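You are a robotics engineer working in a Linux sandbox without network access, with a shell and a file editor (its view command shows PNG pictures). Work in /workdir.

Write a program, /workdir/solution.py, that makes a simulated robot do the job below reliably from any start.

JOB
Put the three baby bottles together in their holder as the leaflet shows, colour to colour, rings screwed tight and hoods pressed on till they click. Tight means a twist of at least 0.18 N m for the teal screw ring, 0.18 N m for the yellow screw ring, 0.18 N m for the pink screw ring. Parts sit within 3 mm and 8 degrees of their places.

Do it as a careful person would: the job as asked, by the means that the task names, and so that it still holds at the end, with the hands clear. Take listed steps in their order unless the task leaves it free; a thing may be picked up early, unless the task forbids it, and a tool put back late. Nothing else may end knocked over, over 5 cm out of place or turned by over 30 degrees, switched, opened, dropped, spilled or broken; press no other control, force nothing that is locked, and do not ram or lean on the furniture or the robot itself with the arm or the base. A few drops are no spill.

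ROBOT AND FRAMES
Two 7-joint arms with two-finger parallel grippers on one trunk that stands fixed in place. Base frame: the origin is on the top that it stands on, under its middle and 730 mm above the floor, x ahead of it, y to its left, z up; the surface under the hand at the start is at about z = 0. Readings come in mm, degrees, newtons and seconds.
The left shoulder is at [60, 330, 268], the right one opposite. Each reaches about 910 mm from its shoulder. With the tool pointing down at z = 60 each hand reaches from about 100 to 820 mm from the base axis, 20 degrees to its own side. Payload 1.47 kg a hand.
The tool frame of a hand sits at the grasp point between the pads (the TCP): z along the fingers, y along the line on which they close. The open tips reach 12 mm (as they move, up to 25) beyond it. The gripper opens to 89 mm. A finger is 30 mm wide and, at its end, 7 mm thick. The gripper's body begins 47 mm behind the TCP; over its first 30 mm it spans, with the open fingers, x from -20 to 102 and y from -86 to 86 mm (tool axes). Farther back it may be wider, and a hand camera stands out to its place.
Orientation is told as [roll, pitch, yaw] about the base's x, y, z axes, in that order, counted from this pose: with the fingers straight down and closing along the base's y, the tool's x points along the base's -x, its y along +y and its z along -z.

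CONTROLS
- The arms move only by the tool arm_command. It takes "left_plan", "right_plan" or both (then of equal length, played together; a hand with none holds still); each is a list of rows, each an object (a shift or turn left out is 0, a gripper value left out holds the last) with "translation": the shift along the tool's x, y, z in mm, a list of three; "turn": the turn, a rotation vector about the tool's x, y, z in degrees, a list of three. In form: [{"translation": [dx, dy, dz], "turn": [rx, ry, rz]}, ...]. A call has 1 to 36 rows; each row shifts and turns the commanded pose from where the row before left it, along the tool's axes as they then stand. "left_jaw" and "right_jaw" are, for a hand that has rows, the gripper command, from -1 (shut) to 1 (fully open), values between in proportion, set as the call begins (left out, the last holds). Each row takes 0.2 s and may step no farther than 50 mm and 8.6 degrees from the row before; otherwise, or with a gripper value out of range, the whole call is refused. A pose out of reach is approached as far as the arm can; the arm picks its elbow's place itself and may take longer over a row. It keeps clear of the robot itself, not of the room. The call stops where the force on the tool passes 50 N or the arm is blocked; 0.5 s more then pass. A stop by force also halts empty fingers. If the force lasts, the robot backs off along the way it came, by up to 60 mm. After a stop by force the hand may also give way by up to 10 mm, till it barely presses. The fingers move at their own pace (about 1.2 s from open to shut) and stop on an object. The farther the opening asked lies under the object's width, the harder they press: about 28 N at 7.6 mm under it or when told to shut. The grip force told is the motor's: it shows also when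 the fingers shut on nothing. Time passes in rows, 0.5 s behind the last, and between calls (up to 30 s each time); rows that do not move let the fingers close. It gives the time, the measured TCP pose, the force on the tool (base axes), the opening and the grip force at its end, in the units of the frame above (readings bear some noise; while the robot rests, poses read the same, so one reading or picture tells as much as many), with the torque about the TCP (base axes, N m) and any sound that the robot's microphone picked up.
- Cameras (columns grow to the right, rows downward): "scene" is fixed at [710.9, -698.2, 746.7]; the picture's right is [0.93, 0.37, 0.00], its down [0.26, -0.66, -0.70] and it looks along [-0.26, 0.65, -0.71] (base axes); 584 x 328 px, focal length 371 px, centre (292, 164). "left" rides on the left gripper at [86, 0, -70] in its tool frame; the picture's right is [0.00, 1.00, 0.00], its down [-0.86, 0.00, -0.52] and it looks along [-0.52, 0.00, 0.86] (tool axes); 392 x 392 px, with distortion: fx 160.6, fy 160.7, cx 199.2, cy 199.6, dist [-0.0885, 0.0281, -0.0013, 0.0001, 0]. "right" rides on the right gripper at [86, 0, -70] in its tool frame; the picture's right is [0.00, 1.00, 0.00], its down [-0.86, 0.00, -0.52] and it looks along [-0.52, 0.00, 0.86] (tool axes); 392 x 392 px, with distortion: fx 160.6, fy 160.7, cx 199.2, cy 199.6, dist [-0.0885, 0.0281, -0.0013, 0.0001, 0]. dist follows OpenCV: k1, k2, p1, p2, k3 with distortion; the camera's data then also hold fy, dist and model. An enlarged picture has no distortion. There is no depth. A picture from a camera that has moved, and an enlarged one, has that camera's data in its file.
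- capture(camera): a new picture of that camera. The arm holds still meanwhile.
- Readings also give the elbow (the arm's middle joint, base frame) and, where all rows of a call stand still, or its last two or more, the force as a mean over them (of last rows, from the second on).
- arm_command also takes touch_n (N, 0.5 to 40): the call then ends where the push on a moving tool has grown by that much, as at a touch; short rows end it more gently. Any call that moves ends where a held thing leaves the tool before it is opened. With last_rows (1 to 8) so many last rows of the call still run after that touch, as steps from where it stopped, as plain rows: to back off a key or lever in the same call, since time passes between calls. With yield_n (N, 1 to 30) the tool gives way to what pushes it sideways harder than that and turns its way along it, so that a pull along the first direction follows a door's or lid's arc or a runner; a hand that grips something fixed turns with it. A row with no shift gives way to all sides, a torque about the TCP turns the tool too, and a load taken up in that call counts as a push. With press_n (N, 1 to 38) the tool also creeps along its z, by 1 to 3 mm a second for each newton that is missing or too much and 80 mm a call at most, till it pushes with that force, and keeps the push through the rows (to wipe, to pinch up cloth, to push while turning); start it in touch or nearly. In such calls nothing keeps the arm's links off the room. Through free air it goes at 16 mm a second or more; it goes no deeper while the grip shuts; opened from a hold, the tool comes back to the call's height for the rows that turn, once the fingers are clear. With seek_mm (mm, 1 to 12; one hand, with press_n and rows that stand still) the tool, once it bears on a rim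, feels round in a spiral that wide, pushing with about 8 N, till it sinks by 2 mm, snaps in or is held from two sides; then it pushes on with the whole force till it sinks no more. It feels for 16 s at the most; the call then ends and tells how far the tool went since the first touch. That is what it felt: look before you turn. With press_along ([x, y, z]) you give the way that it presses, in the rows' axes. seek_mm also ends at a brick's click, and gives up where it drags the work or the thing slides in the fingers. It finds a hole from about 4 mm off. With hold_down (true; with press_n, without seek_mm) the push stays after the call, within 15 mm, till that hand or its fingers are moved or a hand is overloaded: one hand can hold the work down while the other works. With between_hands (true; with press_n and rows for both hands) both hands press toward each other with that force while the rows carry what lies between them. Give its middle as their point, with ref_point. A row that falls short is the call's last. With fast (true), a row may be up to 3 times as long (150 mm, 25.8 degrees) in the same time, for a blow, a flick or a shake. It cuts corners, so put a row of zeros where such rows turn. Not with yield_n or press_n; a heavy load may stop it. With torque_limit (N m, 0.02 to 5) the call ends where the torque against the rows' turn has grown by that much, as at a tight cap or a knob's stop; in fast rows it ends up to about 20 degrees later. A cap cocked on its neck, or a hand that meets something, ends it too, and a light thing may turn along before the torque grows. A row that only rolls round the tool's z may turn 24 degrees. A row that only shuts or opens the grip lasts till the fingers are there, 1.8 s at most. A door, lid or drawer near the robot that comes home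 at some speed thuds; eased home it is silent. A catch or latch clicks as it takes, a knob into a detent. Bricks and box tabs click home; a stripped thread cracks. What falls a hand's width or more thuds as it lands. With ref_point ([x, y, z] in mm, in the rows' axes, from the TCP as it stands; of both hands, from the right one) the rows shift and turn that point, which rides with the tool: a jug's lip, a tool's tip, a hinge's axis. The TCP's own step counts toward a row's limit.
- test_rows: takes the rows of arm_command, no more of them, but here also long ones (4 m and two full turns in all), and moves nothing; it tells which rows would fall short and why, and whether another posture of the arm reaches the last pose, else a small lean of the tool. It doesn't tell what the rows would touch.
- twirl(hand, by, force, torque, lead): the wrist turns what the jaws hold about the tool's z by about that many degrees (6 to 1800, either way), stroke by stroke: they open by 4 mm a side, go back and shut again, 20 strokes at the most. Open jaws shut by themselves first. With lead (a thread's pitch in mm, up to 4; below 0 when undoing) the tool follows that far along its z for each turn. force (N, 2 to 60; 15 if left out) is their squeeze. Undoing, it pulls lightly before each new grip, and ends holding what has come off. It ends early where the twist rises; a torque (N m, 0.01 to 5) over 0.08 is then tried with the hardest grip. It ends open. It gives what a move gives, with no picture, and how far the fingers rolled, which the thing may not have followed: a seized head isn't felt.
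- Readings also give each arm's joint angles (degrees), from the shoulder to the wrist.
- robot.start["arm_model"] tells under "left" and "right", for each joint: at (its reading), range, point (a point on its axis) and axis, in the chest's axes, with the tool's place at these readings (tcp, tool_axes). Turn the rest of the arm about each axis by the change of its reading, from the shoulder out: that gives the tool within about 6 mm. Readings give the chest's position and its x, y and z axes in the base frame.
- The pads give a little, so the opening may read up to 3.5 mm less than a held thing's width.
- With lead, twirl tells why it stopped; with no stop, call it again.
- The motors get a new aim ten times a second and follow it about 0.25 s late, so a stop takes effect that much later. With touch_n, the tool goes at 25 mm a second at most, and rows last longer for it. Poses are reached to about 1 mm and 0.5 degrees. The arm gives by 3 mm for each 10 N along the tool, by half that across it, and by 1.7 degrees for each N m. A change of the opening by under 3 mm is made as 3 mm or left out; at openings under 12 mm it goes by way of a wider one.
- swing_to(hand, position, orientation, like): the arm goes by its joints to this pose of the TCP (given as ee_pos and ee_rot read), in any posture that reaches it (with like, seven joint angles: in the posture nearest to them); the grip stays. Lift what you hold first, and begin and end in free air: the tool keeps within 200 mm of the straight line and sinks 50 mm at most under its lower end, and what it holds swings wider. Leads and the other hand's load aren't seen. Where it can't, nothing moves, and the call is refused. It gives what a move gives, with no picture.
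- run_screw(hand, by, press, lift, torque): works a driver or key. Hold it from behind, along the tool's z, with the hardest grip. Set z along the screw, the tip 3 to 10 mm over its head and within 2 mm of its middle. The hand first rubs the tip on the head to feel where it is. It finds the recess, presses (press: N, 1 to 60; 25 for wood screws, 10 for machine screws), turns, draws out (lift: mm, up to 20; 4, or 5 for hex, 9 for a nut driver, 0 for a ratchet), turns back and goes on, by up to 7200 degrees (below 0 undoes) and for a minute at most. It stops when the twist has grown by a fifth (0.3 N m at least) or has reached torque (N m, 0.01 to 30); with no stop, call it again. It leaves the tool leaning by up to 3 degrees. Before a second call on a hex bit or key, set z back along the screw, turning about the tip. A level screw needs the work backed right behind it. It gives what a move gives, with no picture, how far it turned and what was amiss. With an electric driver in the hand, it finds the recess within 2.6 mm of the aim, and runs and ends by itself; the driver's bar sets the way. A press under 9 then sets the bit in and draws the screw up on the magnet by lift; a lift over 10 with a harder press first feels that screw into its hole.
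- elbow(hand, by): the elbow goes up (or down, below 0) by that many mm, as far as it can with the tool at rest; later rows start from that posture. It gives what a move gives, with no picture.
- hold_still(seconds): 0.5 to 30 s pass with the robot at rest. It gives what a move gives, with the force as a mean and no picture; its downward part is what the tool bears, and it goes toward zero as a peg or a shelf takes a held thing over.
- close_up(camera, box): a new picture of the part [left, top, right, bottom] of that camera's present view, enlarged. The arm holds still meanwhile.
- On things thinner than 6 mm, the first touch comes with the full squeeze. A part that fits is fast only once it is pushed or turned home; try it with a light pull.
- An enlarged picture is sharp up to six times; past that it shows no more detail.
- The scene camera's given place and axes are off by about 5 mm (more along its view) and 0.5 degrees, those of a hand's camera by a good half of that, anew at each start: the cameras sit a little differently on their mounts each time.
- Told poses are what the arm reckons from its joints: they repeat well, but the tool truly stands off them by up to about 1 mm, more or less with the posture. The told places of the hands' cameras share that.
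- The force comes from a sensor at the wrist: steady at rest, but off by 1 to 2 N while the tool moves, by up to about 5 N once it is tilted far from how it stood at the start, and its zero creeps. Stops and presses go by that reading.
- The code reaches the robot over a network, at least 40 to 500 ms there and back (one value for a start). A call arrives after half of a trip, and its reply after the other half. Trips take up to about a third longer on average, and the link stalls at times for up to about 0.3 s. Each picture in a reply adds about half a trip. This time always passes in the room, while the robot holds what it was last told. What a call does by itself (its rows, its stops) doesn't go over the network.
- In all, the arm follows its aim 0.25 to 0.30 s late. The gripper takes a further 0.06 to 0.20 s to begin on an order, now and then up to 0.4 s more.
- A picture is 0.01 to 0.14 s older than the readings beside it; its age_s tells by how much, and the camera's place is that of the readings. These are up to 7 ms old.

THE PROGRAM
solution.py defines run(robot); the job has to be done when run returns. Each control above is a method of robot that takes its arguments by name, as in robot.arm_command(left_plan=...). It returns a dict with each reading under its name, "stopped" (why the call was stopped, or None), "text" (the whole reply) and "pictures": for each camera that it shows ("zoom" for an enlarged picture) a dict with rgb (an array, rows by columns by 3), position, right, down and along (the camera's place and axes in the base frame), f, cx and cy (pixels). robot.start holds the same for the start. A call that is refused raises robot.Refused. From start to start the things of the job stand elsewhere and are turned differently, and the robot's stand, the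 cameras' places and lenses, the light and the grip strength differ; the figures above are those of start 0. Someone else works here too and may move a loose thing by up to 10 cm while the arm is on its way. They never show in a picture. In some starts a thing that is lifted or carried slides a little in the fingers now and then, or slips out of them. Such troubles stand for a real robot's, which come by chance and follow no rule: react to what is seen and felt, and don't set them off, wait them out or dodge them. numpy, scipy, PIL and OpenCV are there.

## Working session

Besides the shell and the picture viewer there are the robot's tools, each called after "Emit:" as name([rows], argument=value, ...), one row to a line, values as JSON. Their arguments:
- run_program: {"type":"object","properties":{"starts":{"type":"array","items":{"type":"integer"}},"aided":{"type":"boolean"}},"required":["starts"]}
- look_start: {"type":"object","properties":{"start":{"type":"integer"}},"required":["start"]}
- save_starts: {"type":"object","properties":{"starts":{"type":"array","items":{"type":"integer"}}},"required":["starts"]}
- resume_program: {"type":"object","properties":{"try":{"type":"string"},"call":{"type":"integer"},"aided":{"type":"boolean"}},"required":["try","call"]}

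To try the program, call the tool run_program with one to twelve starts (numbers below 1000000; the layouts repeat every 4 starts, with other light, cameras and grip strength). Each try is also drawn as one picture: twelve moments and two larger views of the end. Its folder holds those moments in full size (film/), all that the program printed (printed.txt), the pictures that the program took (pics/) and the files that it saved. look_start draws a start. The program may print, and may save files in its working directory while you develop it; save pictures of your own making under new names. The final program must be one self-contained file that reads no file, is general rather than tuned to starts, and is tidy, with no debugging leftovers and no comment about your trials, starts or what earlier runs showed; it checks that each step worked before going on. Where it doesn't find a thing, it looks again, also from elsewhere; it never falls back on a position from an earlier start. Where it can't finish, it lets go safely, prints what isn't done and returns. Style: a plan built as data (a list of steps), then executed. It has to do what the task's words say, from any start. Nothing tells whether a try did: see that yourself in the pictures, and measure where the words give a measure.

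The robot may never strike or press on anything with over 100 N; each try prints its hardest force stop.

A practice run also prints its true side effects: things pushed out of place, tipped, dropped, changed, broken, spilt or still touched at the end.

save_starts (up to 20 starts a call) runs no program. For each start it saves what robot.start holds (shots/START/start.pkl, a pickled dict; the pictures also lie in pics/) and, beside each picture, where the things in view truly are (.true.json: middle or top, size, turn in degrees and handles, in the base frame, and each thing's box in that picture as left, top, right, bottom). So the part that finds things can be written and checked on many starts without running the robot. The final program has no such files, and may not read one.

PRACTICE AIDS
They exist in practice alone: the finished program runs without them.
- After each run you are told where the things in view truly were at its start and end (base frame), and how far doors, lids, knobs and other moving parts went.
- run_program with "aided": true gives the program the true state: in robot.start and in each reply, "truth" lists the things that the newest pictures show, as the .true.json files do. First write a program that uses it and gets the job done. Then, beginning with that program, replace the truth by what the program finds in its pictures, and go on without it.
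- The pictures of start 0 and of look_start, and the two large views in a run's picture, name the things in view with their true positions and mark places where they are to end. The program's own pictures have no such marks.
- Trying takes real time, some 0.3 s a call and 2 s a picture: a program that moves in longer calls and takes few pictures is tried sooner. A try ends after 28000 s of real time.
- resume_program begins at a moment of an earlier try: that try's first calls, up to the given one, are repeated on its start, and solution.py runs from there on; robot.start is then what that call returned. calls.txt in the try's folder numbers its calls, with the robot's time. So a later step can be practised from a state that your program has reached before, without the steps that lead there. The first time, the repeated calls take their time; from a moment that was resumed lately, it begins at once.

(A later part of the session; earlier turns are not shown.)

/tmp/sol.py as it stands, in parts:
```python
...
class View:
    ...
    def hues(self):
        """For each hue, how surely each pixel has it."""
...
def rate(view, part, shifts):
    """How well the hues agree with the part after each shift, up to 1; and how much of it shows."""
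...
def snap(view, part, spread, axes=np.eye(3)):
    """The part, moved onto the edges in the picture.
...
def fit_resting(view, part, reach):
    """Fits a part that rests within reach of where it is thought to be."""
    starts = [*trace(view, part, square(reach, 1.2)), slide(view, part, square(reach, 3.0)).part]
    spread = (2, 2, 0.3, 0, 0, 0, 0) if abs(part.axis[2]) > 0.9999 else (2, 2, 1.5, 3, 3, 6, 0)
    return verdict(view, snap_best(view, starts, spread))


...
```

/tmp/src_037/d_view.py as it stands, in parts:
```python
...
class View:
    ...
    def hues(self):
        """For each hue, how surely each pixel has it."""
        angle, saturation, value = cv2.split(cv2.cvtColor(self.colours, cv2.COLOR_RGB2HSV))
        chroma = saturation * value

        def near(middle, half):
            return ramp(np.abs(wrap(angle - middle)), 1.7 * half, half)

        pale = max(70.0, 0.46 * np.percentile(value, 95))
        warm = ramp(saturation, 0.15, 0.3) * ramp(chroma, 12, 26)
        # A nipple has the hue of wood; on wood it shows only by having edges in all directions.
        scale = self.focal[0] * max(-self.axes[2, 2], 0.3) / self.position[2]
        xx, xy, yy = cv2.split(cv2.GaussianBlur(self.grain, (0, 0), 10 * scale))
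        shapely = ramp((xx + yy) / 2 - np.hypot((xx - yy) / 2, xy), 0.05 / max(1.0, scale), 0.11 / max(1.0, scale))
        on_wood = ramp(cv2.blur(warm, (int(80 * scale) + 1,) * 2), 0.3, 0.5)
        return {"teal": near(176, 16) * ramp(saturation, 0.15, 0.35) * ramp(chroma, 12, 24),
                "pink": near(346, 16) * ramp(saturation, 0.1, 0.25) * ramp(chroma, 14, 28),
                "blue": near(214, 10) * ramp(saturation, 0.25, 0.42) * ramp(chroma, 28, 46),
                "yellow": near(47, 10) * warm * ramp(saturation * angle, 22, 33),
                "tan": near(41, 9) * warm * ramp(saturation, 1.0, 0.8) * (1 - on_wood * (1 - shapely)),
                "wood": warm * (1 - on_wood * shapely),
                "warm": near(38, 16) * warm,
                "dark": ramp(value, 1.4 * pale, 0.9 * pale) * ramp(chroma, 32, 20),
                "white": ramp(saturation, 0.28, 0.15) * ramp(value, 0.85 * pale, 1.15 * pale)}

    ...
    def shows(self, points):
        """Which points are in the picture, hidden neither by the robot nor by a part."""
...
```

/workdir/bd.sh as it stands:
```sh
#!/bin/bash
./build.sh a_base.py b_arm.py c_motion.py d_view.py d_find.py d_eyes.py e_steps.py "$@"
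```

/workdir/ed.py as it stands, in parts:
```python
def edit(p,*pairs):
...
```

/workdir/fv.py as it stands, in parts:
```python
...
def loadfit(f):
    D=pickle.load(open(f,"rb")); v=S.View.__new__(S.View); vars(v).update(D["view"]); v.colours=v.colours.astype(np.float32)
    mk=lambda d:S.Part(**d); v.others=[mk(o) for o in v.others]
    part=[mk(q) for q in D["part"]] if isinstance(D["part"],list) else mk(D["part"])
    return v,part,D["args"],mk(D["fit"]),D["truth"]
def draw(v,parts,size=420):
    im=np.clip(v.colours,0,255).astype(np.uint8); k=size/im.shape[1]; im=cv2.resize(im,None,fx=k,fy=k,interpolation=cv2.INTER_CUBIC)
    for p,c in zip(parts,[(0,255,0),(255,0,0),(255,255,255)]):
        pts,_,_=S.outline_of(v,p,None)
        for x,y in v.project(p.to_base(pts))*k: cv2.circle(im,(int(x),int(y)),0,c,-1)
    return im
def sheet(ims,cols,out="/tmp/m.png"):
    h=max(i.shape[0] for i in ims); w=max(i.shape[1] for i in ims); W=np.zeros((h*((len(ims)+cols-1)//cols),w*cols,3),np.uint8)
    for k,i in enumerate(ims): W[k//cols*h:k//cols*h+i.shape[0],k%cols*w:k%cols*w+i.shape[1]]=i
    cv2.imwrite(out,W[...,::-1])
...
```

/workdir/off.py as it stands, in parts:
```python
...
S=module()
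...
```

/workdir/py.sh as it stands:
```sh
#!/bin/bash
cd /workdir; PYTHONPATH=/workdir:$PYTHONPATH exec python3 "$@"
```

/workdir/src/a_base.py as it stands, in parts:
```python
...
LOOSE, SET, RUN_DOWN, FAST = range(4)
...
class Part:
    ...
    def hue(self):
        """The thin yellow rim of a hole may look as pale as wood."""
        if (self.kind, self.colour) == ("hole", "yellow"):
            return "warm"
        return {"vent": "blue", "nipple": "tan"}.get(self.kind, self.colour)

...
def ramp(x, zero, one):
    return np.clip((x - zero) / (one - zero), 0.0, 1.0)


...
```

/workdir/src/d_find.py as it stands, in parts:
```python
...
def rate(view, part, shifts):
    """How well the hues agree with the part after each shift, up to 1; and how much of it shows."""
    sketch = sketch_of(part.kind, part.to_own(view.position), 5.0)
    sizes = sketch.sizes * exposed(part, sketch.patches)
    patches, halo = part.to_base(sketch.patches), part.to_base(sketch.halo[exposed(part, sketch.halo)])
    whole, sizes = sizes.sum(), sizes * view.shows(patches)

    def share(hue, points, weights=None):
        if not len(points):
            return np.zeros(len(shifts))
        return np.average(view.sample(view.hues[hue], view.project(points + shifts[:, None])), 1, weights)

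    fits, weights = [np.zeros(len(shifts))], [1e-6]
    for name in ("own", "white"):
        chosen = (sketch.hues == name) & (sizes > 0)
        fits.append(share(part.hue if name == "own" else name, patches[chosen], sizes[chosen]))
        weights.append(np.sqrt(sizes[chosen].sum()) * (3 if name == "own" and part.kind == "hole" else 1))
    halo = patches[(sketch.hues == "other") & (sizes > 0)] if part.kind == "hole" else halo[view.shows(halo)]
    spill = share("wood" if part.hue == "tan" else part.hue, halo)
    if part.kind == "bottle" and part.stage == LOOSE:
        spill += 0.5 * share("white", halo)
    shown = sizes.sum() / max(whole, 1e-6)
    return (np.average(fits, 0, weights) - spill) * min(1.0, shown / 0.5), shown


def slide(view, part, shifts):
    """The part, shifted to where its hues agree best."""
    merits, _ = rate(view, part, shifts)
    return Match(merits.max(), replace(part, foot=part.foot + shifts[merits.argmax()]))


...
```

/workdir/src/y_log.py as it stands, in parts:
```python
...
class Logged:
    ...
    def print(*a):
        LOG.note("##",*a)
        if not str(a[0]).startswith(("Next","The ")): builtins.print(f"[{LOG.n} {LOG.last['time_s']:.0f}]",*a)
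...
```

Emit:
run_program(starts=[30,31,32,34,35,36,37,41], aided=true)

```text
start 30: the program ran to its end; ended at 1413 s after 891 calls; force stops 1, the hardest at 50 N; side effects: none; picture: runs/039_start30/film.png
truly, at the start (base frame, mm): bottle holder middle [404.0, -66.0, 26.0], turned 135.0 degrees; teal vented bottle middle [577.0, -317.0, 57.0], turned 135.0 degrees; vent tube middle [595.0, -180.0, 43.0], turned 135.0 degrees; bottle nipple middle [200.0, 34.0, 29.0], turned 135.0 degrees; yellow vented bottle middle [637.0, -378.0, 57.0], turned 135.0 degrees; vent tube middle [655.0, -240.0, 43.0], turned 135.0 degrees; bottle nipple middle [140.0, 94.0, 29.0], turned 135.0 degrees; pink vented bottle middle [517.0, -257.0, 57.0], turned 135.0 degrees; vent tube middle [715.0, -300.0, 43.0], turned 135.0 degrees; bottle nipple middle [80.0, 154.0, 29.0], turned 135.0 degrees; teal screw ring middle [140.0, 214.0, 20.0], turned 45.0 degrees; teal bottle hood middle [324.0, 157.0, 33.0], turned 45.0 degrees; yellow screw ring middle [260.0, 94.0, 20.0], turned 45.0 degrees; yellow bottle hood middle [264.0, 217.0, 33.0], turned 45.0 degrees; pink screw ring middle [200.0, 154.0, 20.0], turned 45.0 degrees; pink bottle hood middle [204.0, 278.0, 33.0], turned 45.0 degrees
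truly, at the end (base frame, mm): bottle holder middle [405.0, -66.0, 26.0], turned 135.0 degrees; teal vented bottle middle [466.0, -127.0, 63.0], turned 130.0 degrees; bottle nipple middle [465.0, -127.0, 135.0], turned 41.0 degrees; yellow vented bottle middle [405.0, -67.0, 63.0], turned 103.0 degrees; bottle nipple middle [404.0, -66.0, 135.0], turned 40.0 degrees; pink vented bottle middle [345.0, -6.0, 63.0], turned -121.0 degrees; bottle nipple middle [345.0, -6.0, 135.0], turned 27.0 degrees; teal screw ring middle [466.0, -127.0, 111.0], turned -127.0 degrees; teal bottle hood middle [466.0, -127.0, 137.0], turned -180.0 degrees; yellow screw ring middle [405.0, -67.0, 111.0], turned -66.0 degrees; yellow bottle hood middle [405.0, -67.0, 137.0], turned -105.0 degrees; pink screw ring middle [345.0, -6.0, 111.0], turned -102.0 degrees; pink bottle hood middle [345.0, -6.0, 137.0], turned -74.0 degrees; grey project board middle [433.0, -38.0, 23.0], turned 135.0 degrees; baby bottle leaflet middle [250.0, -276.0, 133.0], turned 138.0 degrees
[54 74] Trouble: the right hand stopped: stopped (right hand): the held thing left the tool; the commanded pose is now the measured one.
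[155 251] Trouble: the pink bottle is not where it was.
[300 482] Trouble: the right hand stopped: stopped in row 2 (right hand): the held thing left the tool; the commanded pose is now the measured one.
[330 528] Trouble: the nipple for the teal bottle is not where it was.
[340 548] Trouble: the nipple for the teal bottle is not where it was.
[392 615] Trouble: the nipple for the pink bottle is not where it was.
[515 810] Trouble: the right hand stopped: stopped (right hand): the held thing left the tool; the commanded pose is now the measured one.
[577 919] Trouble: the left hand stopped: stopped (left hand): the held thing left the tool; the commanded pose is now the measured one.
[891 1413] All three bottles are put together.
[891 1413] real: 2146 s, cpu 170 s

start 31: the program ran to its end; ended at 1001 s after 525 calls; force stops 0; side effects: none; picture: runs/039_start31/film.png
truly, at the start (base frame, mm): bottle holder middle [443.0, 129.0, 26.0], turned 89.0 degrees; teal vented bottle middle [383.0, -170.0, 57.0], turned 89.0 degrees; vent tube middle [494.0, -87.0, 43.0], turned 89.0 degrees; bottle nipple middle [371.0, 345.0, 29.0], turned 89.0 degrees; yellow vented bottle middle [382.0, -255.0, 57.0], turned 89.0 degrees; vent tube middle [493.0, -172.0, 43.0], turned 89.0 degrees; bottle nipple middle [373.0, 430.0, 29.0], turned 89.0 degrees; pink vented bottle middle [384.0, -85.0, 57.0], turned 89.0 degrees; vent tube middle [492.0, -257.0, 43.0], turned 89.0 degrees; bottle nipple middle [374.0, 515.0, 29.0], turned 89.0 degrees; teal screw ring middle [459.0, 514.0, 20.0], turned -1.0 degrees; teal bottle hood middle [546.0, 343.0, 33.0], turned -1.0 degrees; yellow screw ring middle [456.0, 344.0, 20.0], turned -1.0 degrees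; yellow bottle hood middle [548.0, 428.0, 33.0], turned -1.0 degrees; pink screw ring middle [458.0, 429.0, 20.0], turned -1.0 degrees; pink bottle hood middle [549.0, 513.0, 33.0], turned -1.0 degrees
truly, at the end (base frame, mm): bottle holder middle [443.0, 129.0, 26.0], turned 89.0 degrees; teal vented bottle middle [441.0, 44.0, 63.0], turned 133.0 degrees; vent tube middle [441.0, 44.0, 85.0], turned 131.0 degrees; bottle nipple middle [441.0, 45.0, 135.0], turned 73.0 degrees; yellow vented bottle middle [443.0, 129.0, 63.0], turned 150.0 degrees; vent tube middle [443.0, 130.0, 85.0], turned 28.0 degrees; bottle nipple middle [444.0, 130.0, 135.0], turned -2.0 degrees; pink vented bottle middle [443.0, 216.0, 63.0], turned 90.0 degrees; vent tube middle [443.0, 216.0, 85.0], turned -54.0 degrees; bottle nipple middle [443.0, 216.0, 135.0], turned -3.0 degrees; teal screw ring middle [583.0, -137.0, 20.0], turned 60.0 degrees; teal bottle hood middle [546.0, 343.0, 33.0], turned -1.0 degrees; yellow screw ring middle [456.0, 344.0, 20.0], turned -1.0 degrees; yellow bottle hood middle [548.0, 428.0, 33.0], turned -1.0 degrees; pink screw ring middle [458.0, 429.0, 20.0], turned -1.0 degrees; pink bottle hood middle [549.0, 513.0, 33.0], turned -1.0 degrees
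[139 248] Trouble: the right hand stopped: stopped (right hand): the held thing left the tool; the commanded pose is now the measured one.
[215 405] Trouble: the nipple for the teal bottle is not where it was.
[244 452] Trouble: the nipple for the yellow bottle is not where it was.
[306 551] Trouble: the nipple for the teal bottle is not where it was.
[319 576] Trouble: the nipple for the teal bottle is not where it was.
[332 606] Trouble: the nipple for the teal bottle is not where it was.
[345 634] Trouble: the nipple for the teal bottle is not where it was.
[346 635] Trouble: the left hand stopped: stopped in row 1 (left hand): the held thing left the tool; the commanded pose is now the measured one.
[374 705] Trouble: the left hand stopped: stopped (left hand): the held thing left the tool; the commanded pose is now the measured one.
[405 753] Trouble: the teal ring could not be found.
[433 798] Trouble: the teal ring could not be found.
[467 873] Trouble: the nipple for the teal bottle is not where it was.
[479 897] Trouble: the nipple for the teal bottle is not where it was.
[491 923] Trouble: the nipple for the teal bottle is not where it was.
[503 951] Trouble: the nipple for the teal bottle is not where it was.
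[515 978] Trouble: the nipple for the teal bottle is not where it was.
[525 1001] Not done: set the teal ring on; screw the teal ring down; tighten the teal ring; set the yellow ring on; screw the yellow ring down; tighten the yellow ring; set the pink ring on; screw the pink ring down; tighten the pink ring; set the teal hood on; press the teal hood till it clicks; set the yellow hood on; press the yellow hood till it clicks; set the pink hood on; press the pink hood till it clicks.
[525 1001] real: 1336 s, cpu 132 s

start 32: the program ran to its end; ended at 756 s after 433 calls; force stops 0; side effects: none; picture: runs/039_start32/film.png
truly, at the start (base frame, mm): bottle holder middle [439.0, -38.0, 26.0], turned 90.0 degrees; teal vented bottle middle [382.0, -337.0, 57.0], turned 90.0 degrees; vent tube middle [492.0, -253.0, 43.0], turned 90.0 degrees; bottle nipple middle [365.0, 178.0, 29.0], turned 90.0 degrees; yellow vented bottle middle [381.0, -422.0, 57.0], turned 90.0 degrees; vent tube middle [492.0, -338.0, 43.0], turned 90.0 degrees; bottle nipple middle [366.0, 263.0, 29.0], turned 90.0 degrees; pink vented bottle middle [382.0, -252.0, 57.0], turned 90.0 degrees; vent tube middle [491.0, -423.0, 43.0], turned 90.0 degrees; bottle nipple middle [366.0, 348.0, 29.0], turned 90.0 degrees; teal screw ring middle [451.0, 347.0, 20.0], turned 0.0 degrees; teal bottle hood middle [540.0, 176.0, 33.0], turned 0.0 degrees; yellow screw ring middle [450.0, 177.0, 20.0], turned 0.0 degrees; yellow bottle hood middle [541.0, 261.0, 33.0], turned 0.0 degrees; pink screw ring middle [451.0, 262.0, 20.0], turned 0.0 degrees; pink bottle hood middle [541.0, 346.0, 33.0], turned 0.0 degrees
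truly, at the end (base frame, mm): bottle holder middle [439.0, -38.0, 26.0], turned 90.0 degrees; teal vented bottle middle [438.0, -124.0, 63.0], turned 74.0 degrees; bottle nipple middle [438.0, -124.0, 135.0], turned 104.0 degrees; yellow vented bottle middle [439.0, -39.0, 63.0], turned -28.0 degrees; vent tube middle [439.0, -39.0, 85.0], turned 104.0 degrees; bottle nipple middle [439.0, -39.0, 135.0], turned 46.0 degrees; pink vented bottle middle [439.0, 47.0, 63.0], turned 90.0 degrees; vent tube middle [439.0, 47.0, 85.0], turned 164.0 degrees; bottle nipple middle [439.0, 47.0, 135.0], turned 14.0 degrees; teal screw ring middle [576.0, 63.0, 20.0], turned 45.0 degrees; teal bottle hood middle [540.0, 176.0, 33.0], turned 0.0 degrees; yellow screw ring middle [450.0, 177.0, 20.0], turned 0.0 degrees; yellow bottle hood middle [541.0, 261.0, 33.0], turned 0.0 degrees; pink screw ring middle [451.0, 262.0, 20.0], turned 0.0 degrees; pink bottle hood middle [541.0, 346.0, 33.0], turned 0.0 degrees; grey project board middle [479.0, -38.0, 23.0], turned 90.0 degrees
[183 293] Trouble: the nipple for the yellow bottle is not where it was.
[217 346] Trouble: the nipple for the pink bottle is not where it was.
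[252 397] Trouble: the nipple for the teal bottle is not where it was.
[265 422] Trouble: the nipple for the teal bottle is not where it was.
[278 447] Trouble: the nipple for the teal bottle is not where it was.
[291 471] Trouble: the nipple for the teal bottle is not where it was.
[304 498] Trouble: the nipple for the teal bottle is not where it was.
[317 526] Trouble: the nipple for the teal bottle is not where it was.
[330 552] Trouble: the nipple for the teal bottle is not where it was.
[343 579] Trouble: the nipple for the teal bottle is not where it was.
[356 604] Trouble: the nipple for the teal bottle is not where it was.
[369 628] Trouble: the nipple for the teal bottle is not where it was.
[382 654] Trouble: the nipple for the teal bottle is not where it was.
[395 680] Trouble: the nipple for the teal bottle is not where it was.
[408 708] Trouble: the nipple for the teal bottle is not where it was.
[421 734] Trouble: the nipple for the teal bottle is not where it was.
[433 756] Not done: set the teal ring on; screw the teal ring down; tighten the teal ring; set the yellow ring on; screw the yellow ring down; tighten the yellow ring; set the pink ring on; screw the pink ring down; tighten the pink ring; set the teal hood on; press the teal hood till it clicks; set the yellow hood on; press the yellow hood till it clicks; set the pink hood on; press the pink hood till it clicks.
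[433 756] real: 1118 s, cpu 87 s

start 34: the program ran to its end; ended at 725 s after 476 calls; force stops 0; side effects: none; picture: runs/039_start34/film.png
truly, at the start (base frame, mm): bottle holder middle [404.0, -66.0, 26.0], turned 135.0 degrees; teal vented bottle middle [577.0, -317.0, 57.0], turned 135.0 degrees; vent tube middle [595.0, -180.0, 43.0], turned 135.0 degrees; bottle nipple middle [200.0, 34.0, 29.0], turned 135.0 degrees; yellow vented bottle middle [637.0, -378.0, 57.0], turned 135.0 degrees; vent tube middle [655.0, -240.0, 43.0], turned 135.0 degrees; bottle nipple middle [140.0, 94.0, 29.0], turned 135.0 degrees; pink vented bottle middle [517.0, -257.0, 57.0], turned 135.0 degrees; vent tube middle [715.0, -300.0, 43.0], turned 135.0 degrees; bottle nipple middle [80.0, 154.0, 29.0], turned 135.0 degrees; teal screw ring middle [140.0, 214.0, 20.0], turned 45.0 degrees; teal bottle hood middle [324.0, 157.0, 33.0], turned 45.0 degrees; yellow screw ring middle [260.0, 94.0, 20.0], turned 45.0 degrees; yellow bottle hood middle [264.0, 217.0, 33.0], turned 45.0 degrees; pink screw ring middle [200.0, 154.0, 20.0], turned 45.0 degrees; pink bottle hood middle [204.0, 278.0, 33.0], turned 45.0 degrees
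truly, at the end (base frame, mm): bottle holder middle [404.0, -66.0, 26.0], turned 135.0 degrees; teal vented bottle middle [464.0, -126.0, 63.0], turned 13.0 degrees; vent tube middle [465.0, -126.0, 85.0], turned -180.0 degrees; bottle nipple middle [465.0, -126.0, 135.0], turned 60.0 degrees; yellow vented bottle middle [404.0, -66.0, 63.0], turned -150.0 degrees; vent tube middle [404.0, -66.0, 85.0], turned -165.0 degrees; bottle nipple middle [404.0, -66.0, 135.0], turned 58.0 degrees; pink vented bottle middle [344.0, -5.0, 63.0], turned 150.0 degrees; vent tube middle [345.0, -6.0, 85.0], turned -120.0 degrees; bottle nipple middle [345.0, -6.0, 135.0], turned 31.0 degrees; teal screw ring middle [487.0, 38.0, 20.0], turned -15.0 degrees; teal bottle hood middle [324.0, 157.0, 33.0], turned 45.0 degrees; yellow screw ring middle [260.0, 94.0, 20.0], turned 45.0 degrees; yellow bottle hood middle [264.0, 217.0, 33.0], turned 45.0 degrees; pink screw ring middle [200.0, 154.0, 20.0], turned 45.0 degrees; pink bottle hood middle [204.0, 278.0, 33.0], turned 45.0 degrees
[210 310] Trouble: the nipple for the teal bottle is not where it was.
[242 352] Trouble: the nipple for the yellow bottle is not where it was.
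[252 368] Trouble: the nipple for the yellow bottle is not where it was.
[314 448] Trouble: no free way was found.
[321 459] Trouble: the nipple for the teal bottle is not where it was.
[334 481] Trouble: the nipple for the teal bottle is not where it was.
[346 502] Trouble: the nipple for the teal bottle is not where it was.
[358 521] Trouble: the nipple for the teal bottle is not where it was.
[370 542] Trouble: the nipple for the teal bottle is not where it was.
[382 562] Trouble: the nipple for the teal bottle is not where it was.
[394 585] Trouble: the nipple for the teal bottle is not where it was.
[406 606] Trouble: the nipple for the teal bottle is not where it was.
[418 624] Trouble: the nipple for the teal bottle is not where it was.
[430 645] Trouble: the nipple for the teal bottle is not where it was.
[442 665] Trouble: the nipple for the teal bottle is not where it was.
[454 684] Trouble: the nipple for the teal bottle is not where it was.
[466 704] Trouble: the nipple for the teal bottle is not where it was.
[476 725] Not done: set the teal ring on; screw the teal ring down; tighten the teal ring; set the yellow ring on; screw the yellow ring down; tighten the yellow ring; set the pink ring on; screw the pink ring down; tighten the pink ring; set the teal hood on; press the teal hood till it clicks; set the yellow hood on; press the yellow hood till it clicks; set the pink hood on; press the pink hood till it clicks.
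[476 725] real: 1108 s, cpu 110 s

start 35: the program ran to its end; ended at 1138 s after 665 calls; force stops 0; side effects: none; picture: runs/039_start35/film.png
truly, at the start (base frame, mm): bottle holder middle [443.0, 129.0, 26.0], turned 89.0 degrees; teal vented bottle middle [383.0, -170.0, 57.0], turned 89.0 degrees; vent tube middle [494.0, -87.0, 43.0], turned 89.0 degrees; bottle nipple middle [371.0, 345.0, 29.0], turned 89.0 degrees; yellow vented bottle middle [382.0, -255.0, 57.0], turned 89.0 degrees; vent tube middle [493.0, -172.0, 43.0], turned 89.0 degrees; bottle nipple middle [373.0, 430.0, 29.0], turned 89.0 degrees; pink vented bottle middle [384.0, -85.0, 57.0], turned 89.0 degrees; vent tube middle [492.0, -257.0, 43.0], turned 89.0 degrees; bottle nipple middle [374.0, 515.0, 29.0], turned 89.0 degrees; teal screw ring middle [459.0, 514.0, 20.0], turned -1.0 degrees; teal bottle hood middle [546.0, 343.0, 33.0], turned -1.0 degrees; yellow screw ring middle [456.0, 344.0, 20.0], turned -1.0 degrees; yellow bottle hood middle [548.0, 428.0, 33.0], turned -1.0 degrees; pink screw ring middle [458.0, 429.0, 20.0], turned -1.0 degrees; pink bottle hood middle [549.0, 513.0, 33.0], turned -1.0 degrees
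truly, at the end (base frame, mm): bottle holder middle [443.0, 130.0, 26.0], turned 89.0 degrees; teal vented bottle middle [441.0, 45.0, 63.0], turned 118.0 degrees; bottle nipple middle [440.0, 45.0, 135.0], turned -3.0 degrees; yellow vented bottle middle [444.0, 130.0, 63.0], turned 147.0 degrees; vent tube middle [445.0, 130.0, 85.0], turned 49.0 degrees; bottle nipple middle [444.0, 130.0, 135.0], turned 10.0 degrees; pink vented bottle middle [444.0, 217.0, 63.0], turned 31.0 degrees; vent tube middle [443.0, 217.0, 85.0], turned -121.0 degrees; bottle nipple middle [443.0, 217.0, 135.0], turned -1.0 degrees; teal screw ring middle [441.0, 45.0, 111.0], turned -101.0 degrees; teal bottle hood middle [546.0, 343.0, 33.0], turned -1.0 degrees; yellow screw ring middle [297.0, 324.0, 15.0], turned -129.0 degrees; yellow bottle hood middle [548.0, 428.0, 33.0], turned -1.0 degrees; pink screw ring middle [458.0, 429.0, 20.0], turned -1.0 degrees; pink bottle hood middle [549.0, 513.0, 33.0], turned -1.0 degrees; grey project board middle [483.0, 129.0, 23.0], turned 89.0 degrees
[208 307] Trouble: the nipple for the teal bottle is not where it was.
[237 345] Trouble: the nipple for the yellow bottle is not where it was.
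[251 367] Trouble: the left hand stopped: stopped in row 2 (left hand): the held thing left the tool; the commanded pose is now the measured one.
[261 383] Trouble: the nipple for the yellow bottle is not where it was.
[320 457] Trouble: the nipple for the teal bottle is not where it was.
[333 477] Trouble: the nipple for the teal bottle is not where it was.
[346 498] Trouble: the nipple for the teal bottle is not where it was.
[359 524] Trouble: the nipple for the teal bottle is not where it was.
[372 546] Trouble: the nipple for the teal bottle is not where it was.
[385 566] Trouble: the nipple for the teal bottle is not where it was.
[494 767] Trouble: the fingers met something at the yellow ring.
[512 804] Trouble: the fingers met something at the yellow ring.
[529 842] Trouble: the fingers met something at the yellow ring.
[545 873] Trouble: the fingers met something at the yellow ring.
[557 908] Trouble: the fingers met something at the yellow ring.
[575 942] Trouble: the fingers met something at the yellow ring.
[588 976] Trouble: the fingers met something at the yellow ring.
[604 1005] Trouble: the fingers met something at the yellow ring.
[616 1038] Trouble: the fingers met something at the yellow ring.
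[634 1073] Trouble: the fingers met something at the yellow ring.
[647 1107] Trouble: the fingers met something at the yellow ring.
[663 1135] Trouble: the fingers met something at the yellow ring.
[665 1138] Not done: set the yellow ring on; screw the yellow ring down; tighten the yellow ring; set the pink ring on; screw the pink ring down; tighten the pink ring; set the teal hood on; press the teal hood till it clicks; set the yellow hood on; press the yellow hood till it clicks; set the pink hood on; press the pink hood till it clicks.
[665 1138] real: 1609 s, cpu 239 s

start 36: the program ran to its end; ended at 847 s after 598 calls; force stops 1, the hardest at 50 N; side effects: none; picture: runs/039_start36/film.png
truly, at the start (base frame, mm): bottle holder middle [439.0, -38.0, 26.0], turned 90.0 degrees; teal vented bottle middle [382.0, -337.0, 57.0], turned 90.0 degrees; vent tube middle [492.0, -253.0, 43.0], turned 90.0 degrees; bottle nipple middle [365.0, 178.0, 29.0], turned 90.0 degrees; yellow vented bottle middle [381.0, -422.0, 57.0], turned 90.0 degrees; vent tube middle [492.0, -338.0, 43.0], turned 90.0 degrees; bottle nipple middle [366.0, 263.0, 29.0], turned 90.0 degrees; pink vented bottle middle [382.0, -252.0, 57.0], turned 90.0 degrees; vent tube middle [491.0, -423.0, 43.0], turned 90.0 degrees; bottle nipple middle [366.0, 348.0, 29.0], turned 90.0 degrees; teal screw ring middle [451.0, 347.0, 20.0], turned 0.0 degrees; teal bottle hood middle [540.0, 176.0, 33.0], turned 0.0 degrees; yellow screw ring middle [450.0, 177.0, 20.0], turned 0.0 degrees; yellow bottle hood middle [541.0, 261.0, 33.0], turned 0.0 degrees; pink screw ring middle [451.0, 262.0, 20.0], turned 0.0 degrees; pink bottle hood middle [541.0, 346.0,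 33.0], turned 0.0 degrees
truly, at the end (base frame, mm): bottle holder middle [439.0, -38.0, 26.0], turned 90.0 degrees; teal vented bottle middle [438.0, -124.0, 63.0], turned 74.0 degrees; vent tube middle [439.0, -124.0, 85.0], turned 120.0 degrees; bottle nipple middle [439.0, -125.0, 135.0], turned 102.0 degrees; yellow vented bottle middle [438.0, -38.0, 63.0], turned 135.0 degrees; vent tube middle [438.0, -39.0, 85.0], turned 135.0 degrees; bottle nipple middle [438.0, -39.0, 135.0], turned 105.0 degrees; pink vented bottle middle [440.0, 48.0, 63.0], turned 90.0 degrees; vent tube middle [440.0, 48.0, 85.0], turned 144.0 degrees; bottle nipple middle [439.0, 48.0, 135.0], turned 13.0 degrees; teal screw ring middle [393.0, 360.0, 34.0], turned -94.0 degrees; teal bottle hood middle [540.0, 176.0, 33.0], turned 0.0 degrees; yellow screw ring middle [450.0, 177.0, 20.0], turned 0.0 degrees; yellow bottle hood middle [541.0, 261.0, 33.0], turned 0.0 degrees; pink screw ring middle [451.0, 262.0, 20.0], turned 0.0 degrees; pink bottle hood middle [541.0, 346.0, 33.0], turned 0.0 degrees
[123 172] Trouble: the vent for the yellow bottle has slipped out of the fingers.
[227 326] Trouble: the nipple for the pink bottle is not where it was.
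[282 411] Trouble: the left hand stopped: stopped in row 2 (left hand): the held thing left the tool; the commanded pose is now the measured one.
[332 496] Trouble: the teal ring could not be found.
[357 529] Trouble: the teal ring could not be found.
[382 559] Trouble: the teal ring could not be found.
[410 594] Trouble: the teal ring could not be found.
[439 634] Trouble: the teal ring could not be found.
[468 673] Trouble: the teal ring could not be found.
[494 710] Trouble: the teal ring could not be found.
[520 747] Trouble: the teal ring could not be found.
[547 777] Trouble: the teal ring could not be found.
[573 814] Trouble: the teal ring could not be found.
[598 845] Trouble: the teal ring could not be found.
[598 845] Not done: set the teal ring on; screw the teal ring down; tighten the teal ring; set the yellow ring on; screw the yellow ring down; tighten the yellow ring; set the pink ring on; screw the pink ring down; tighten the pink ring; set the teal hood on; press the teal hood till it clicks; set the yellow hood on; press the yellow hood till it clicks; set the pink hood on; press the pink hood till it clicks.
[598 845] real: 1149 s, cpu 174 s

start 37: the program ran to its end; ended at 993 s after 558 calls; force stops 1, the hardest at 50 N; side effects: none; picture: runs/039_start37/film.png
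truly, at the start (base frame, mm): bottle holder middle [431.0, 17.0, 26.0], turned 91.0 degrees; teal vented bottle middle [379.0, -283.0, 57.0], turned 91.0 degrees; vent tube middle [489.0, -197.0, 43.0], turned 91.0 degrees; bottle nipple middle [354.0, 232.0, 29.0], turned 91.0 degrees; yellow vented bottle middle [380.0, -368.0, 57.0], turned 91.0 degrees; vent tube middle [489.0, -282.0, 43.0], turned 91.0 degrees; bottle nipple middle [353.0, 317.0, 29.0], turned 91.0 degrees; pink vented bottle middle [379.0, -198.0, 57.0], turned 91.0 degrees; vent tube middle [490.0, -367.0, 43.0], turned 91.0 degrees; bottle nipple middle [352.0, 402.0, 29.0], turned 91.0 degrees; teal screw ring middle [437.0, 402.0, 20.0], turned 1.0 degrees; teal bottle hood middle [529.0, 233.0, 33.0], turned 1.0 degrees; yellow screw ring middle [439.0, 232.0, 20.0], turned 1.0 degrees; yellow bottle hood middle [528.0, 318.0, 33.0], turned 1.0 degrees; pink screw ring middle [438.0, 317.0, 20.0], turned 1.0 degrees; pink bottle hood middle [527.0, 403.0, 33.0], turned 1.0 degrees
truly, at the end (base frame, mm): bottle holder middle [431.0, 17.0, 26.0], turned 91.0 degrees; teal vented bottle middle [433.0, -68.0, 63.0], turned 180.0 degrees; vent tube middle [433.0, -68.0, 85.0], turned 76.0 degrees; bottle nipple middle [433.0, -68.0, 135.0], turned 120.0 degrees; yellow vented bottle middle [431.0, 16.0, 63.0], turned 105.0 degrees; vent tube middle [432.0, 16.0, 85.0], turned -23.0 degrees; bottle nipple middle [431.0, 16.0, 135.0], turned 94.0 degrees; pink vented bottle middle [430.0, 104.0, 63.0], turned 40.0 degrees; vent tube middle [430.0, 103.0, 85.0], turned 165.0 degrees; bottle nipple middle [430.0, 103.0, 135.0], turned 15.0 degrees; teal screw ring middle [282.0, 230.0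, 16.0], turned 17.0 degrees; teal bottle hood middle [529.0, 233.0, 33.0], turned 1.0 degrees; yellow screw ring middle [439.0, 232.0, 20.0], turned 1.0 degrees; yellow bottle hood middle [528.0, 318.0, 33.0], turned 1.0 degrees; pink screw ring middle [438.0, 317.0, 20.0], turned 1.0 degrees; pink bottle hood middle [527.0, 403.0, 33.0], turned 1.0 degrees
[322 519] Trouble: the nipple for the pink bottle is not where it was.
[332 537] Trouble: the nipple for the pink bottle is not where it was.
[408 663] Trouble: the fingers met something at the teal ring.
[422 693] Trouble: the fingers met something at the teal ring.
[435 721] Trouble: the fingers met something at the teal ring.
[448 750] Trouble: the fingers met something at the teal ring.
[461 781] Trouble: the fingers met something at the teal ring.
[475 811] Trouble: the fingers met something at the teal ring.
[490 841] Trouble: the fingers met something at the teal ring.
[503 872] Trouble: the fingers met something at the teal ring.
[516 901] Trouble: the fingers met something at the teal ring.
[530 932] Trouble: the fingers met something at the teal ring.
[543 962] Trouble: the fingers met something at the teal ring.
[556 990] Trouble: the fingers met something at the teal ring.
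[558 992] Not done: set the teal ring on; screw the teal ring down; tighten the teal ring; set the yellow ring on; screw the yellow ring down; tighten the yellow ring; set the pink ring on; screw the pink ring down; tighten the pink ring; set the teal hood on; press the teal hood till it clicks; set the yellow hood on; press the yellow hood till it clicks; set the pink hood on; press the pink hood till it clicks.
[558 992] real: 1290 s, cpu 186 s

start 41: the program ran to its end; ended at 913 s after 511 calls; force stops 0; side effects: none; picture: runs/039_start41/film.png
truly, at the start (base frame, mm): bottle holder middle [431.0, 17.0, 26.0], turned 91.0 degrees; teal vented bottle middle [379.0, -283.0, 57.0], turned 91.0 degrees; vent tube middle [489.0, -197.0, 43.0], turned 91.0 degrees; bottle nipple middle [354.0, 232.0, 29.0], turned 91.0 degrees; yellow vented bottle middle [380.0, -368.0, 57.0], turned 91.0 degrees; vent tube middle [489.0, -282.0, 43.0], turned 91.0 degrees; bottle nipple middle [353.0, 317.0, 29.0], turned 91.0 degrees; pink vented bottle middle [379.0, -198.0, 57.0], turned 91.0 degrees; vent tube middle [490.0, -367.0, 43.0], turned 91.0 degrees; bottle nipple middle [352.0, 402.0, 29.0], turned 91.0 degrees; teal screw ring middle [437.0, 402.0, 20.0], turned 1.0 degrees; teal bottle hood middle [529.0, 233.0, 33.0], turned 1.0 degrees; yellow screw ring middle [439.0, 232.0, 20.0], turned 1.0 degrees; yellow bottle hood middle [528.0, 318.0, 33.0], turned 1.0 degrees; pink screw ring middle [438.0, 317.0, 20.0], turned 1.0 degrees; pink bottle hood middle [527.0, 403.0, 33.0], turned 1.0 degrees
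truly, at the end (base frame, mm): bottle holder middle [431.0, 17.0, 26.0], turned 91.0 degrees; teal vented bottle middle [431.0, -70.0, 63.0], turned -173.0 degrees; vent tube middle [432.0, -70.0, 85.0], turned 90.0 degrees; bottle nipple middle [432.0, -70.0, 135.0], turned 78.0 degrees; yellow vented bottle middle [432.0, 17.0, 63.0], turned 106.0 degrees; vent tube middle [433.0, 17.0, 85.0], turned 105.0 degrees; bottle nipple middle [433.0, 17.0, 135.0], turned 121.0 degrees; pink vented bottle middle [432.0, 103.0, 63.0], turned 90.0 degrees; vent tube middle [432.0, 103.0, 85.0], turned 141.0 degrees; bottle nipple middle [432.0, 103.0, 135.0], turned 89.0 degrees; teal screw ring middle [562.0, 34.0, 20.0], turned -75.0 degrees; teal bottle hood middle [529.0, 233.0, 33.0], turned 1.0 degrees; yellow screw ring middle [439.0, 232.0, 20.0], turned 1.0 degrees; yellow bottle hood middle [528.0, 318.0, 33.0], turned 1.0 degrees; pink screw ring middle [438.0, 317.0, 20.0], turned 1.0 degrees; pink bottle hood middle [527.0, 403.0, 33.0], turned 1.0 degrees
[265 461] Trouble: the nipple for the yellow bottle is not where it was.
[292 502] Trouble: the nipple for the pink bottle is not where it was.
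[331 560] Trouble: the nipple for the teal bottle is not where it was.
[344 584] Trouble: the nipple for the teal bottle is not where it was.
[357 610] Trouble: the nipple for the teal bottle is not where it was.
[370 637] Trouble: the nipple for the teal bottle is not where it was.
[383 660] Trouble: the nipple for the teal bottle is not where it was.
[396 684] Trouble: the nipple for the teal bottle is not where it was.
[409 709] Trouble: the nipple for the teal bottle is not where it was.
[422 733] Trouble: the nipple for the teal bottle is not where it was.
[435 758] Trouble: the nipple for the teal bottle is not where it was.
[448 784] Trouble: the nipple for the teal bottle is not where it was.
[461 810] Trouble: the nipple for the teal bottle is not where it was.
[474 835] Trouble: the nipple for the teal bottle is not where it was.
[487 859] Trouble: the nipple for the teal bottle is not where it was.
[500 886] Trouble: the nipple for the teal bottle is not where it was.
[511 913] Not done: set the teal ring on; screw the teal ring down; tighten the teal ring; set the yellow ring on; screw the yellow ring down; tighten the yellow ring; set the pink ring on; screw the pink ring down; tighten the pink ring; set the teal hood on; press the teal hood till it clicks; set the yellow hood on; press the yellow hood till it clicks; set the pink hood on; press the pink hood till it clicks.
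[511 913] real: 1313 s, cpu 126 s
```

```bash
cd /workdir; ls runs/039*/f*resting_nipple* | wc -l; cat > /tmp/a.py <<'EOF'
from fv import *
fs=sorted(glob.glob("runs/039*/f*resting_nipple*"))
ims=[]
for f in fs[::len(fs)//6+1]:
    v,part,args,fit,T=loadfit(f); v.__dict__.pop("grain",None)
    m=S.fit_resting(v,part,*args); print(f,part.stage,np.round(part.foot),f"m {m.merit:.2f} e {S.snap(v,m.part,(0,)*7).merit/.3:.2f}",S.rate(v,m.part,np.zeros((1,3))))
    ims.append(draw(v,[m.part],200))
    for h in ("tan","wood"): ims.append(cv2.resize(np.dstack([v.hues[h]*255]*3).astype(np.uint8),(200,200)))
sheet(ims,6)
EOF
./py.sh /tmp/a.py
```

```text
75
runs/039_start30/f0330_fit_resting_nipple.pkl 0 [200.  34.   9.] m 0.20 e 2.55 (array([0.]), np.float64(1.0))
runs/039_start31/f0515_fit_resting_nipple.pkl 1 [440.  44. 114.] m 0.26 e 1.51 (array([0.1]), np.float64(1.0))
runs/039_start32/f0382_fit_resting_nipple.pkl 1 [ 438. -125.  114.] m 0.12 e 1.92 (array([0.]), np.float64(1.0))
runs/039_start34/f0394_fit_resting_nipple.pkl 1 [ 466. -127.  114.] m 0.52 e 1.77 (array([0.1]), np.float64(1.0))
runs/039_start35/f0359_fit_resting_nipple.pkl 1 [441.  44. 114.] m 0.72 e 1.97 (array([0.1]), np.float64(1.0))
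runs/039_start41/f0383_fit_resting_nipple.pkl 1 [432. -70. 114.] m -0.09 e 1.71 (array([-0.]), np.float64(1.0))
```

View /tmp/m.png

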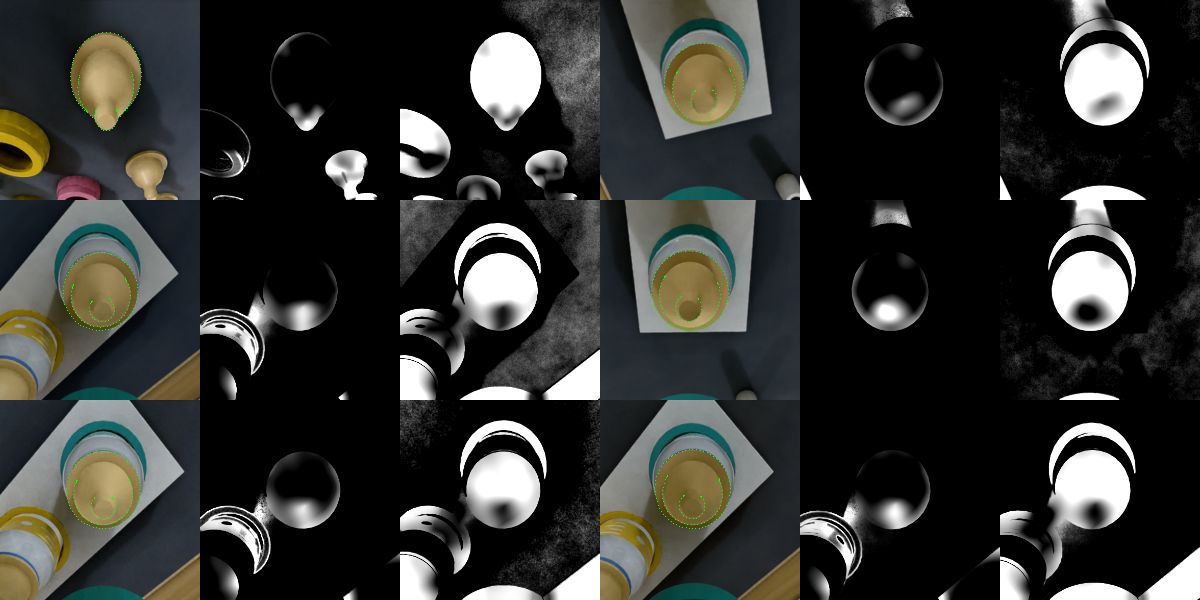

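```bash
cd /workdir; grep -n '"tan"' /tmp/src_034/*.py; cat > /tmp/e.py <<'EOF'
from ed import edit
edit("a_base.py",('"nipple": "tan"}','"nipple": "knob"}'))
edit("d_view.py",
 ('''        on_wood = ramp(cv2.blur(warm, (int(80 * scale) + 1,) * 2), 0.3, 0.5)
''','''        on_wood = ramp(cv2.blur(near(38, 16) * warm, (int(80 * scale) + 1,) * 2), 0.3, 0.5)
        tan = near(41, 9) * warm * ramp(saturation, 1.0, 0.8)
'''),
 ('''                "tan": near(41, 9) * warm * ramp(saturation, 1.0, 0.8) * (1 - on_wood * (1 - shapely)),
                "wood": warm * (1 - on_wood * shapely),
''','''                "tan": tan,
                "knob": tan * (1 - on_wood * (1 - shapely)),
                "wood": warm * (1 - on_wood * shapely),
'''))
edit("d_find.py",
 (('    fits, weights = [np.zeros','def slide('),'''    def agreement(own_hue, outer_hue):
        fits, weights = [np.zeros(len(shifts))], [1e-6]
        for name, hue in (("own", own_hue), ("white", "white")):
            chosen = (sketch.hues == name) & (sizes > 0)
            fits.append(share(hue, patches[chosen], sizes[chosen]))
            weights.append(np.sqrt(sizes[chosen].sum()) * (3 if name == "own" and part.kind == "hole" else 1))
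        return np.average(fits, 0, weights) - share(outer_hue, halo)

    halo = patches[(sketch.hues == "other") & (sizes > 0)] if part.kind == "hole" else halo[view.shows(halo)]
    if part.kind == "nipple":
        merits = np.maximum(agreement("tan", "tan"), agreement("knob", "wood"))
    else:
        merits = agreement(part.hue, part.hue)
    if part.kind == "bottle" and part.stage == LOOSE:
        merits -= 0.5 * share("white", halo)
    shown = sizes.sum() / max(whole, 1e-6)
    return merits * min(1.0, shown / 0.5), shown


'''))
EOF
./py.sh /tmp/e.py; cat > /tmp/a.py <<'EOF'
from fv import *
fs=sorted(glob.glob("runs/039*/f*resting_nipple*")); M=[]
for f in fs:
    v,part,args,fit,T=loadfit(f); v.__dict__.pop("grain",None)
    m=S.fit_resting(v,part,*args); M.append(m.merit)
    if m.merit<1.3: print(f,part.stage,np.round(part.foot),f"m {m.merit:.2f} e {S.snap(v,m.part,(0,)*7).merit/.3:.2f}",S.rate(v,m.part,np.zeros((1,3))))
print(np.sort(M))
EOF
./py.sh /tmp/a.py; ./lg.sh 039_start37 392 422 | cut -c1-150
```

```text
/tmp/src_034/a_base.py:71:        return {"vent": "blue", "nipple": "tan"}.get(self.kind, self.colour)
/tmp/src_034/d_find.py:38:    spill = share("warm" if part.hue == "tan" else part.hue, halo)
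/tmp/src_034/d_view.py:160:                "tan": near(41, 9) * warm * ramp(saturation, 1.0, 0.8),
[1.5 1.6 1.6 1.6 1.7 1.8 1.8 1.8 1.8 1.8 1.8 1.8 1.9 1.9 1.9 1.9 1.9 1.9 1.9 1.9 1.9 1.9 1.9 1.9 1.9 1.9 1.9 1.9 1.9 1.9 1.9 1.9 1.9 1.9 1.9 2.  2.  2.  2.  2.  2.  2.
 2.  2.  2.  2.  2.  2.  2.  2.1 2.1 2.1 2.1 2.1 2.1 2.1 2.1 2.2 2.3 2.3 2.3 2.3 2.4 2.4 2.5 2.5 2.5 2.6 2.6 2.6 2.6 2.6 2.6 2.6 2.7]
392 [629] l swing  p[319.4,266.1,71.7] r[0.4,55.0,57.4] F[-0.1,-0.1,-0.9] w47.7 g27.5  
393 [630] l {2} p[290.8,222.7,71.8] r[0.5,55.0,57.5] F[-0.2,0.2,-0.8] w47.7 g27.7  
394 [631] l {1,touch_n: 4} p[290.6,222.9,67.6] r[0.5,55.1,57.5] F[-0.1,0.1,-1.0] w47.7 g27.3  
395 [634] l {13,touch_n: 3} p[291.2,223.1,41.4] r[0.4,55.1,57.4] F[0.4,-0.1,-0.2] w47.7 g27.8  12 (left hand): TOUCH
396 [635] l {1,jaw: 64} p[291.1,223.1,41.3] r[0.4,55.1,57.4] F[-0.3,0.2,-0.8] w63.6 g0.1  
397 [636] l {2} p[291.0,223.3,103.6] r[-0.1,54.8,57.1] F[-0.4,0.2,-1.2] w63.6 g0.0  
## LAID teal ring at [277.0, 202.0, 0.0] tilt 84 edge -23
398 [640] l swing  p[371.1,232.5,299.7] r[0.2,0.1,45.1] F[-0.1,-0.3,-0.5] w63.6 g0.1  
   fit_resting ring yellow m 1.41 at [438.9, 232.3, 9.9] tilt 0 az -126 err [-0.1, 0.3, 0.4] true tilt 0 yaw 1.0
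   fit_resting ring pink m 1.67 at [437.9, 317.4, 9.9] tilt 0 az -7 err [-0.1, 0.4, 0.4] true tilt 0 yaw 1.0
   fit_resting hood teal m 2.53 at [529.2, 234.0, 9.1] tilt 0 az -49 err [0.2, 1.0, 0.1] true tilt 0 yaw 1.0
   fit_resting hood yellow m 2.67 at [528.8, 319.5, 9.7] tilt 0 az 87 err [0.8, 1.5, 0.7] true tilt 0 yaw 1.0
   scan for 1 found 1 ['ring teal [283.0, 230.0, 20.0] tilt 180 m 0.70']
401 [643] l swing  p[414.6,469.5,345.3] r[3.9,16.1,97.9] F[0.3,-0.2,-0.5] w63.6 g0.0  
402 [646] r swing  p[267.4,225.5,170.1] r[-0.2,0.1,-165.3] F[-0.4,0.6,-0.8] w72.2 g0.1  
   fit_fallen ring teal m 0.98 at [280.2, 229.5, 21.1] tilt 180 az 29 err [-1.8, -0.5, -5.4] true tilt 166 yaw 17.0
   fit_fallen ring teal m 2.42 at [279.2, 229.9, 26.1] tilt 166 az 0 err [-0.2, -0.1, -0.0] true tilt 166 yaw 17.0
## Next: set the teal ring on.
404 [654] r swing  p[561.6,-139.2,343.2] r[1.8,4.6,146.5] F[-0.6,0.3,-0.8] w72.2 g0.1  
405 [658] l swing  p[342.7,263.5,106.5] r[0.1,55.0,30.0] F[-0.2,0.1,-1.1] w63.6 g0.0  
   fit_resting ring teal m 2.23 at [278.7, 230.1, 25.8] tilt 165 az 0 err [-0.6, 0.1, -0.3] true tilt 166 yaw 17.0
407 [659] l {2,jaw: 64} p[297.1,238.8,106.1] r[0.2,55.0,30.2] F[0.4,0.2,-1.0] w63.6 g0.1  
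408 [663] l {8,touch_n: 5} p[297.1,237.6,32.7] r[0.0,55.0,30.0] F[0.2,0.4,-0.2] w63.6 g0.1  8 (left hand): TOUCH
## Trouble: the fingers met something at the teal ring.
409 [664] l {1} p[296.1,238.1,74.5] r[0.3,54.8,30.2] F[-0.3,0.3,-1.2] w63.6 g0.0  
410 [666] l swing  p[296.6,237.5,170.2] r[0.4,54.7,30.1] F[-0.4,0.1,-1.2] w63.6 g0.1  
411 [669] l swing  p[347.4,581.9,335.8] r[5.2,17.5,117.7] F[0.2,-0.3,-0.6] w63.6 g0.1  
412 [672] r swing  p[271.0,249.0,300.3] r[0.1,0.2,-60.0] F[-0.6,0.7,-0.8] w72.2 g0.1  
   fit_resting ring yellow m 2.16 at [438.6, 232.8, 10.0] tilt 0 az -112 err [-0.4, 0.8, 0.5] true tilt 0 yaw 1.0
   fit_resting ring pink m 2.37 at [437.4, 317.5, 10.0] tilt 0 az 42 err [-0.6, 0.5, 0.5] true tilt 0 yaw 1.0
   fit_resting hood teal m 2.37 at [528.8, 233.6, 9.0] tilt 0 az -70 err [-0.2, 0.6, -0.0] true tilt 0 yaw 1.0
   scan for 1 found 1 ['ring teal [282.0, 230.0, 20.0] tilt 180 m 0.78']
415 [675] r swing  p[562.0,-139.3,343.0] r[3.9,-2.9,-110.2] F[-0.5,0.8,-0.9] w72.2 g0.1  
416 [677] l swing  p[282.2,246.6,169.8] r[-0.2,0.0,90.0] F[0.1,0.0,-0.3] w63.6 g0.1  
   fit_fallen ring teal m 0.90 at [280.7, 230.7, 21.1] tilt 180 az -2 err [-1.3, 0.7, -5.4] true tilt 166 yaw 17.0
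   fit_fallen ring teal m 2.44 at [278.9, 229.2, 26.1] tilt 165 az -1 err [-0.4, -0.8, -0.1] true tilt 166 yaw 17.0
## Next: set the teal ring on.
418 [686] l swing  p[342.6,262.5,170.4] r[0.0,54.7,30.2] F[-0.1,0.2,-1.3] w63.6 g0.0  
419 [688] l swing  p[342.2,262.8,106.5] r[0.0,55.2,30.1] F[0.2,0.0,-1.1] w63.6 g0.1  
   fit_resting ring teal m 2.24 at [279.0, 229.9, 25.7] tilt 165 az -0 err [-0.3, -0.1, -0.4] true tilt 166 yaw 17.0
421 [689] l {2,jaw: 64} p[296.9,238.0,106.2] r[0.1,55.1,30.1] F[-0.4,0.3,-0.6] w63.6 g0.0  
422 [693] l {8,touch_n: 5} p[297.6,237.1,32.5] r[-0.1,55.1,29.9] F[0.4,0.1,-0.1] w63.6 g0.6  8 (left hand): TOUCH
## Trouble: the fingers met something at the teal ring.
```

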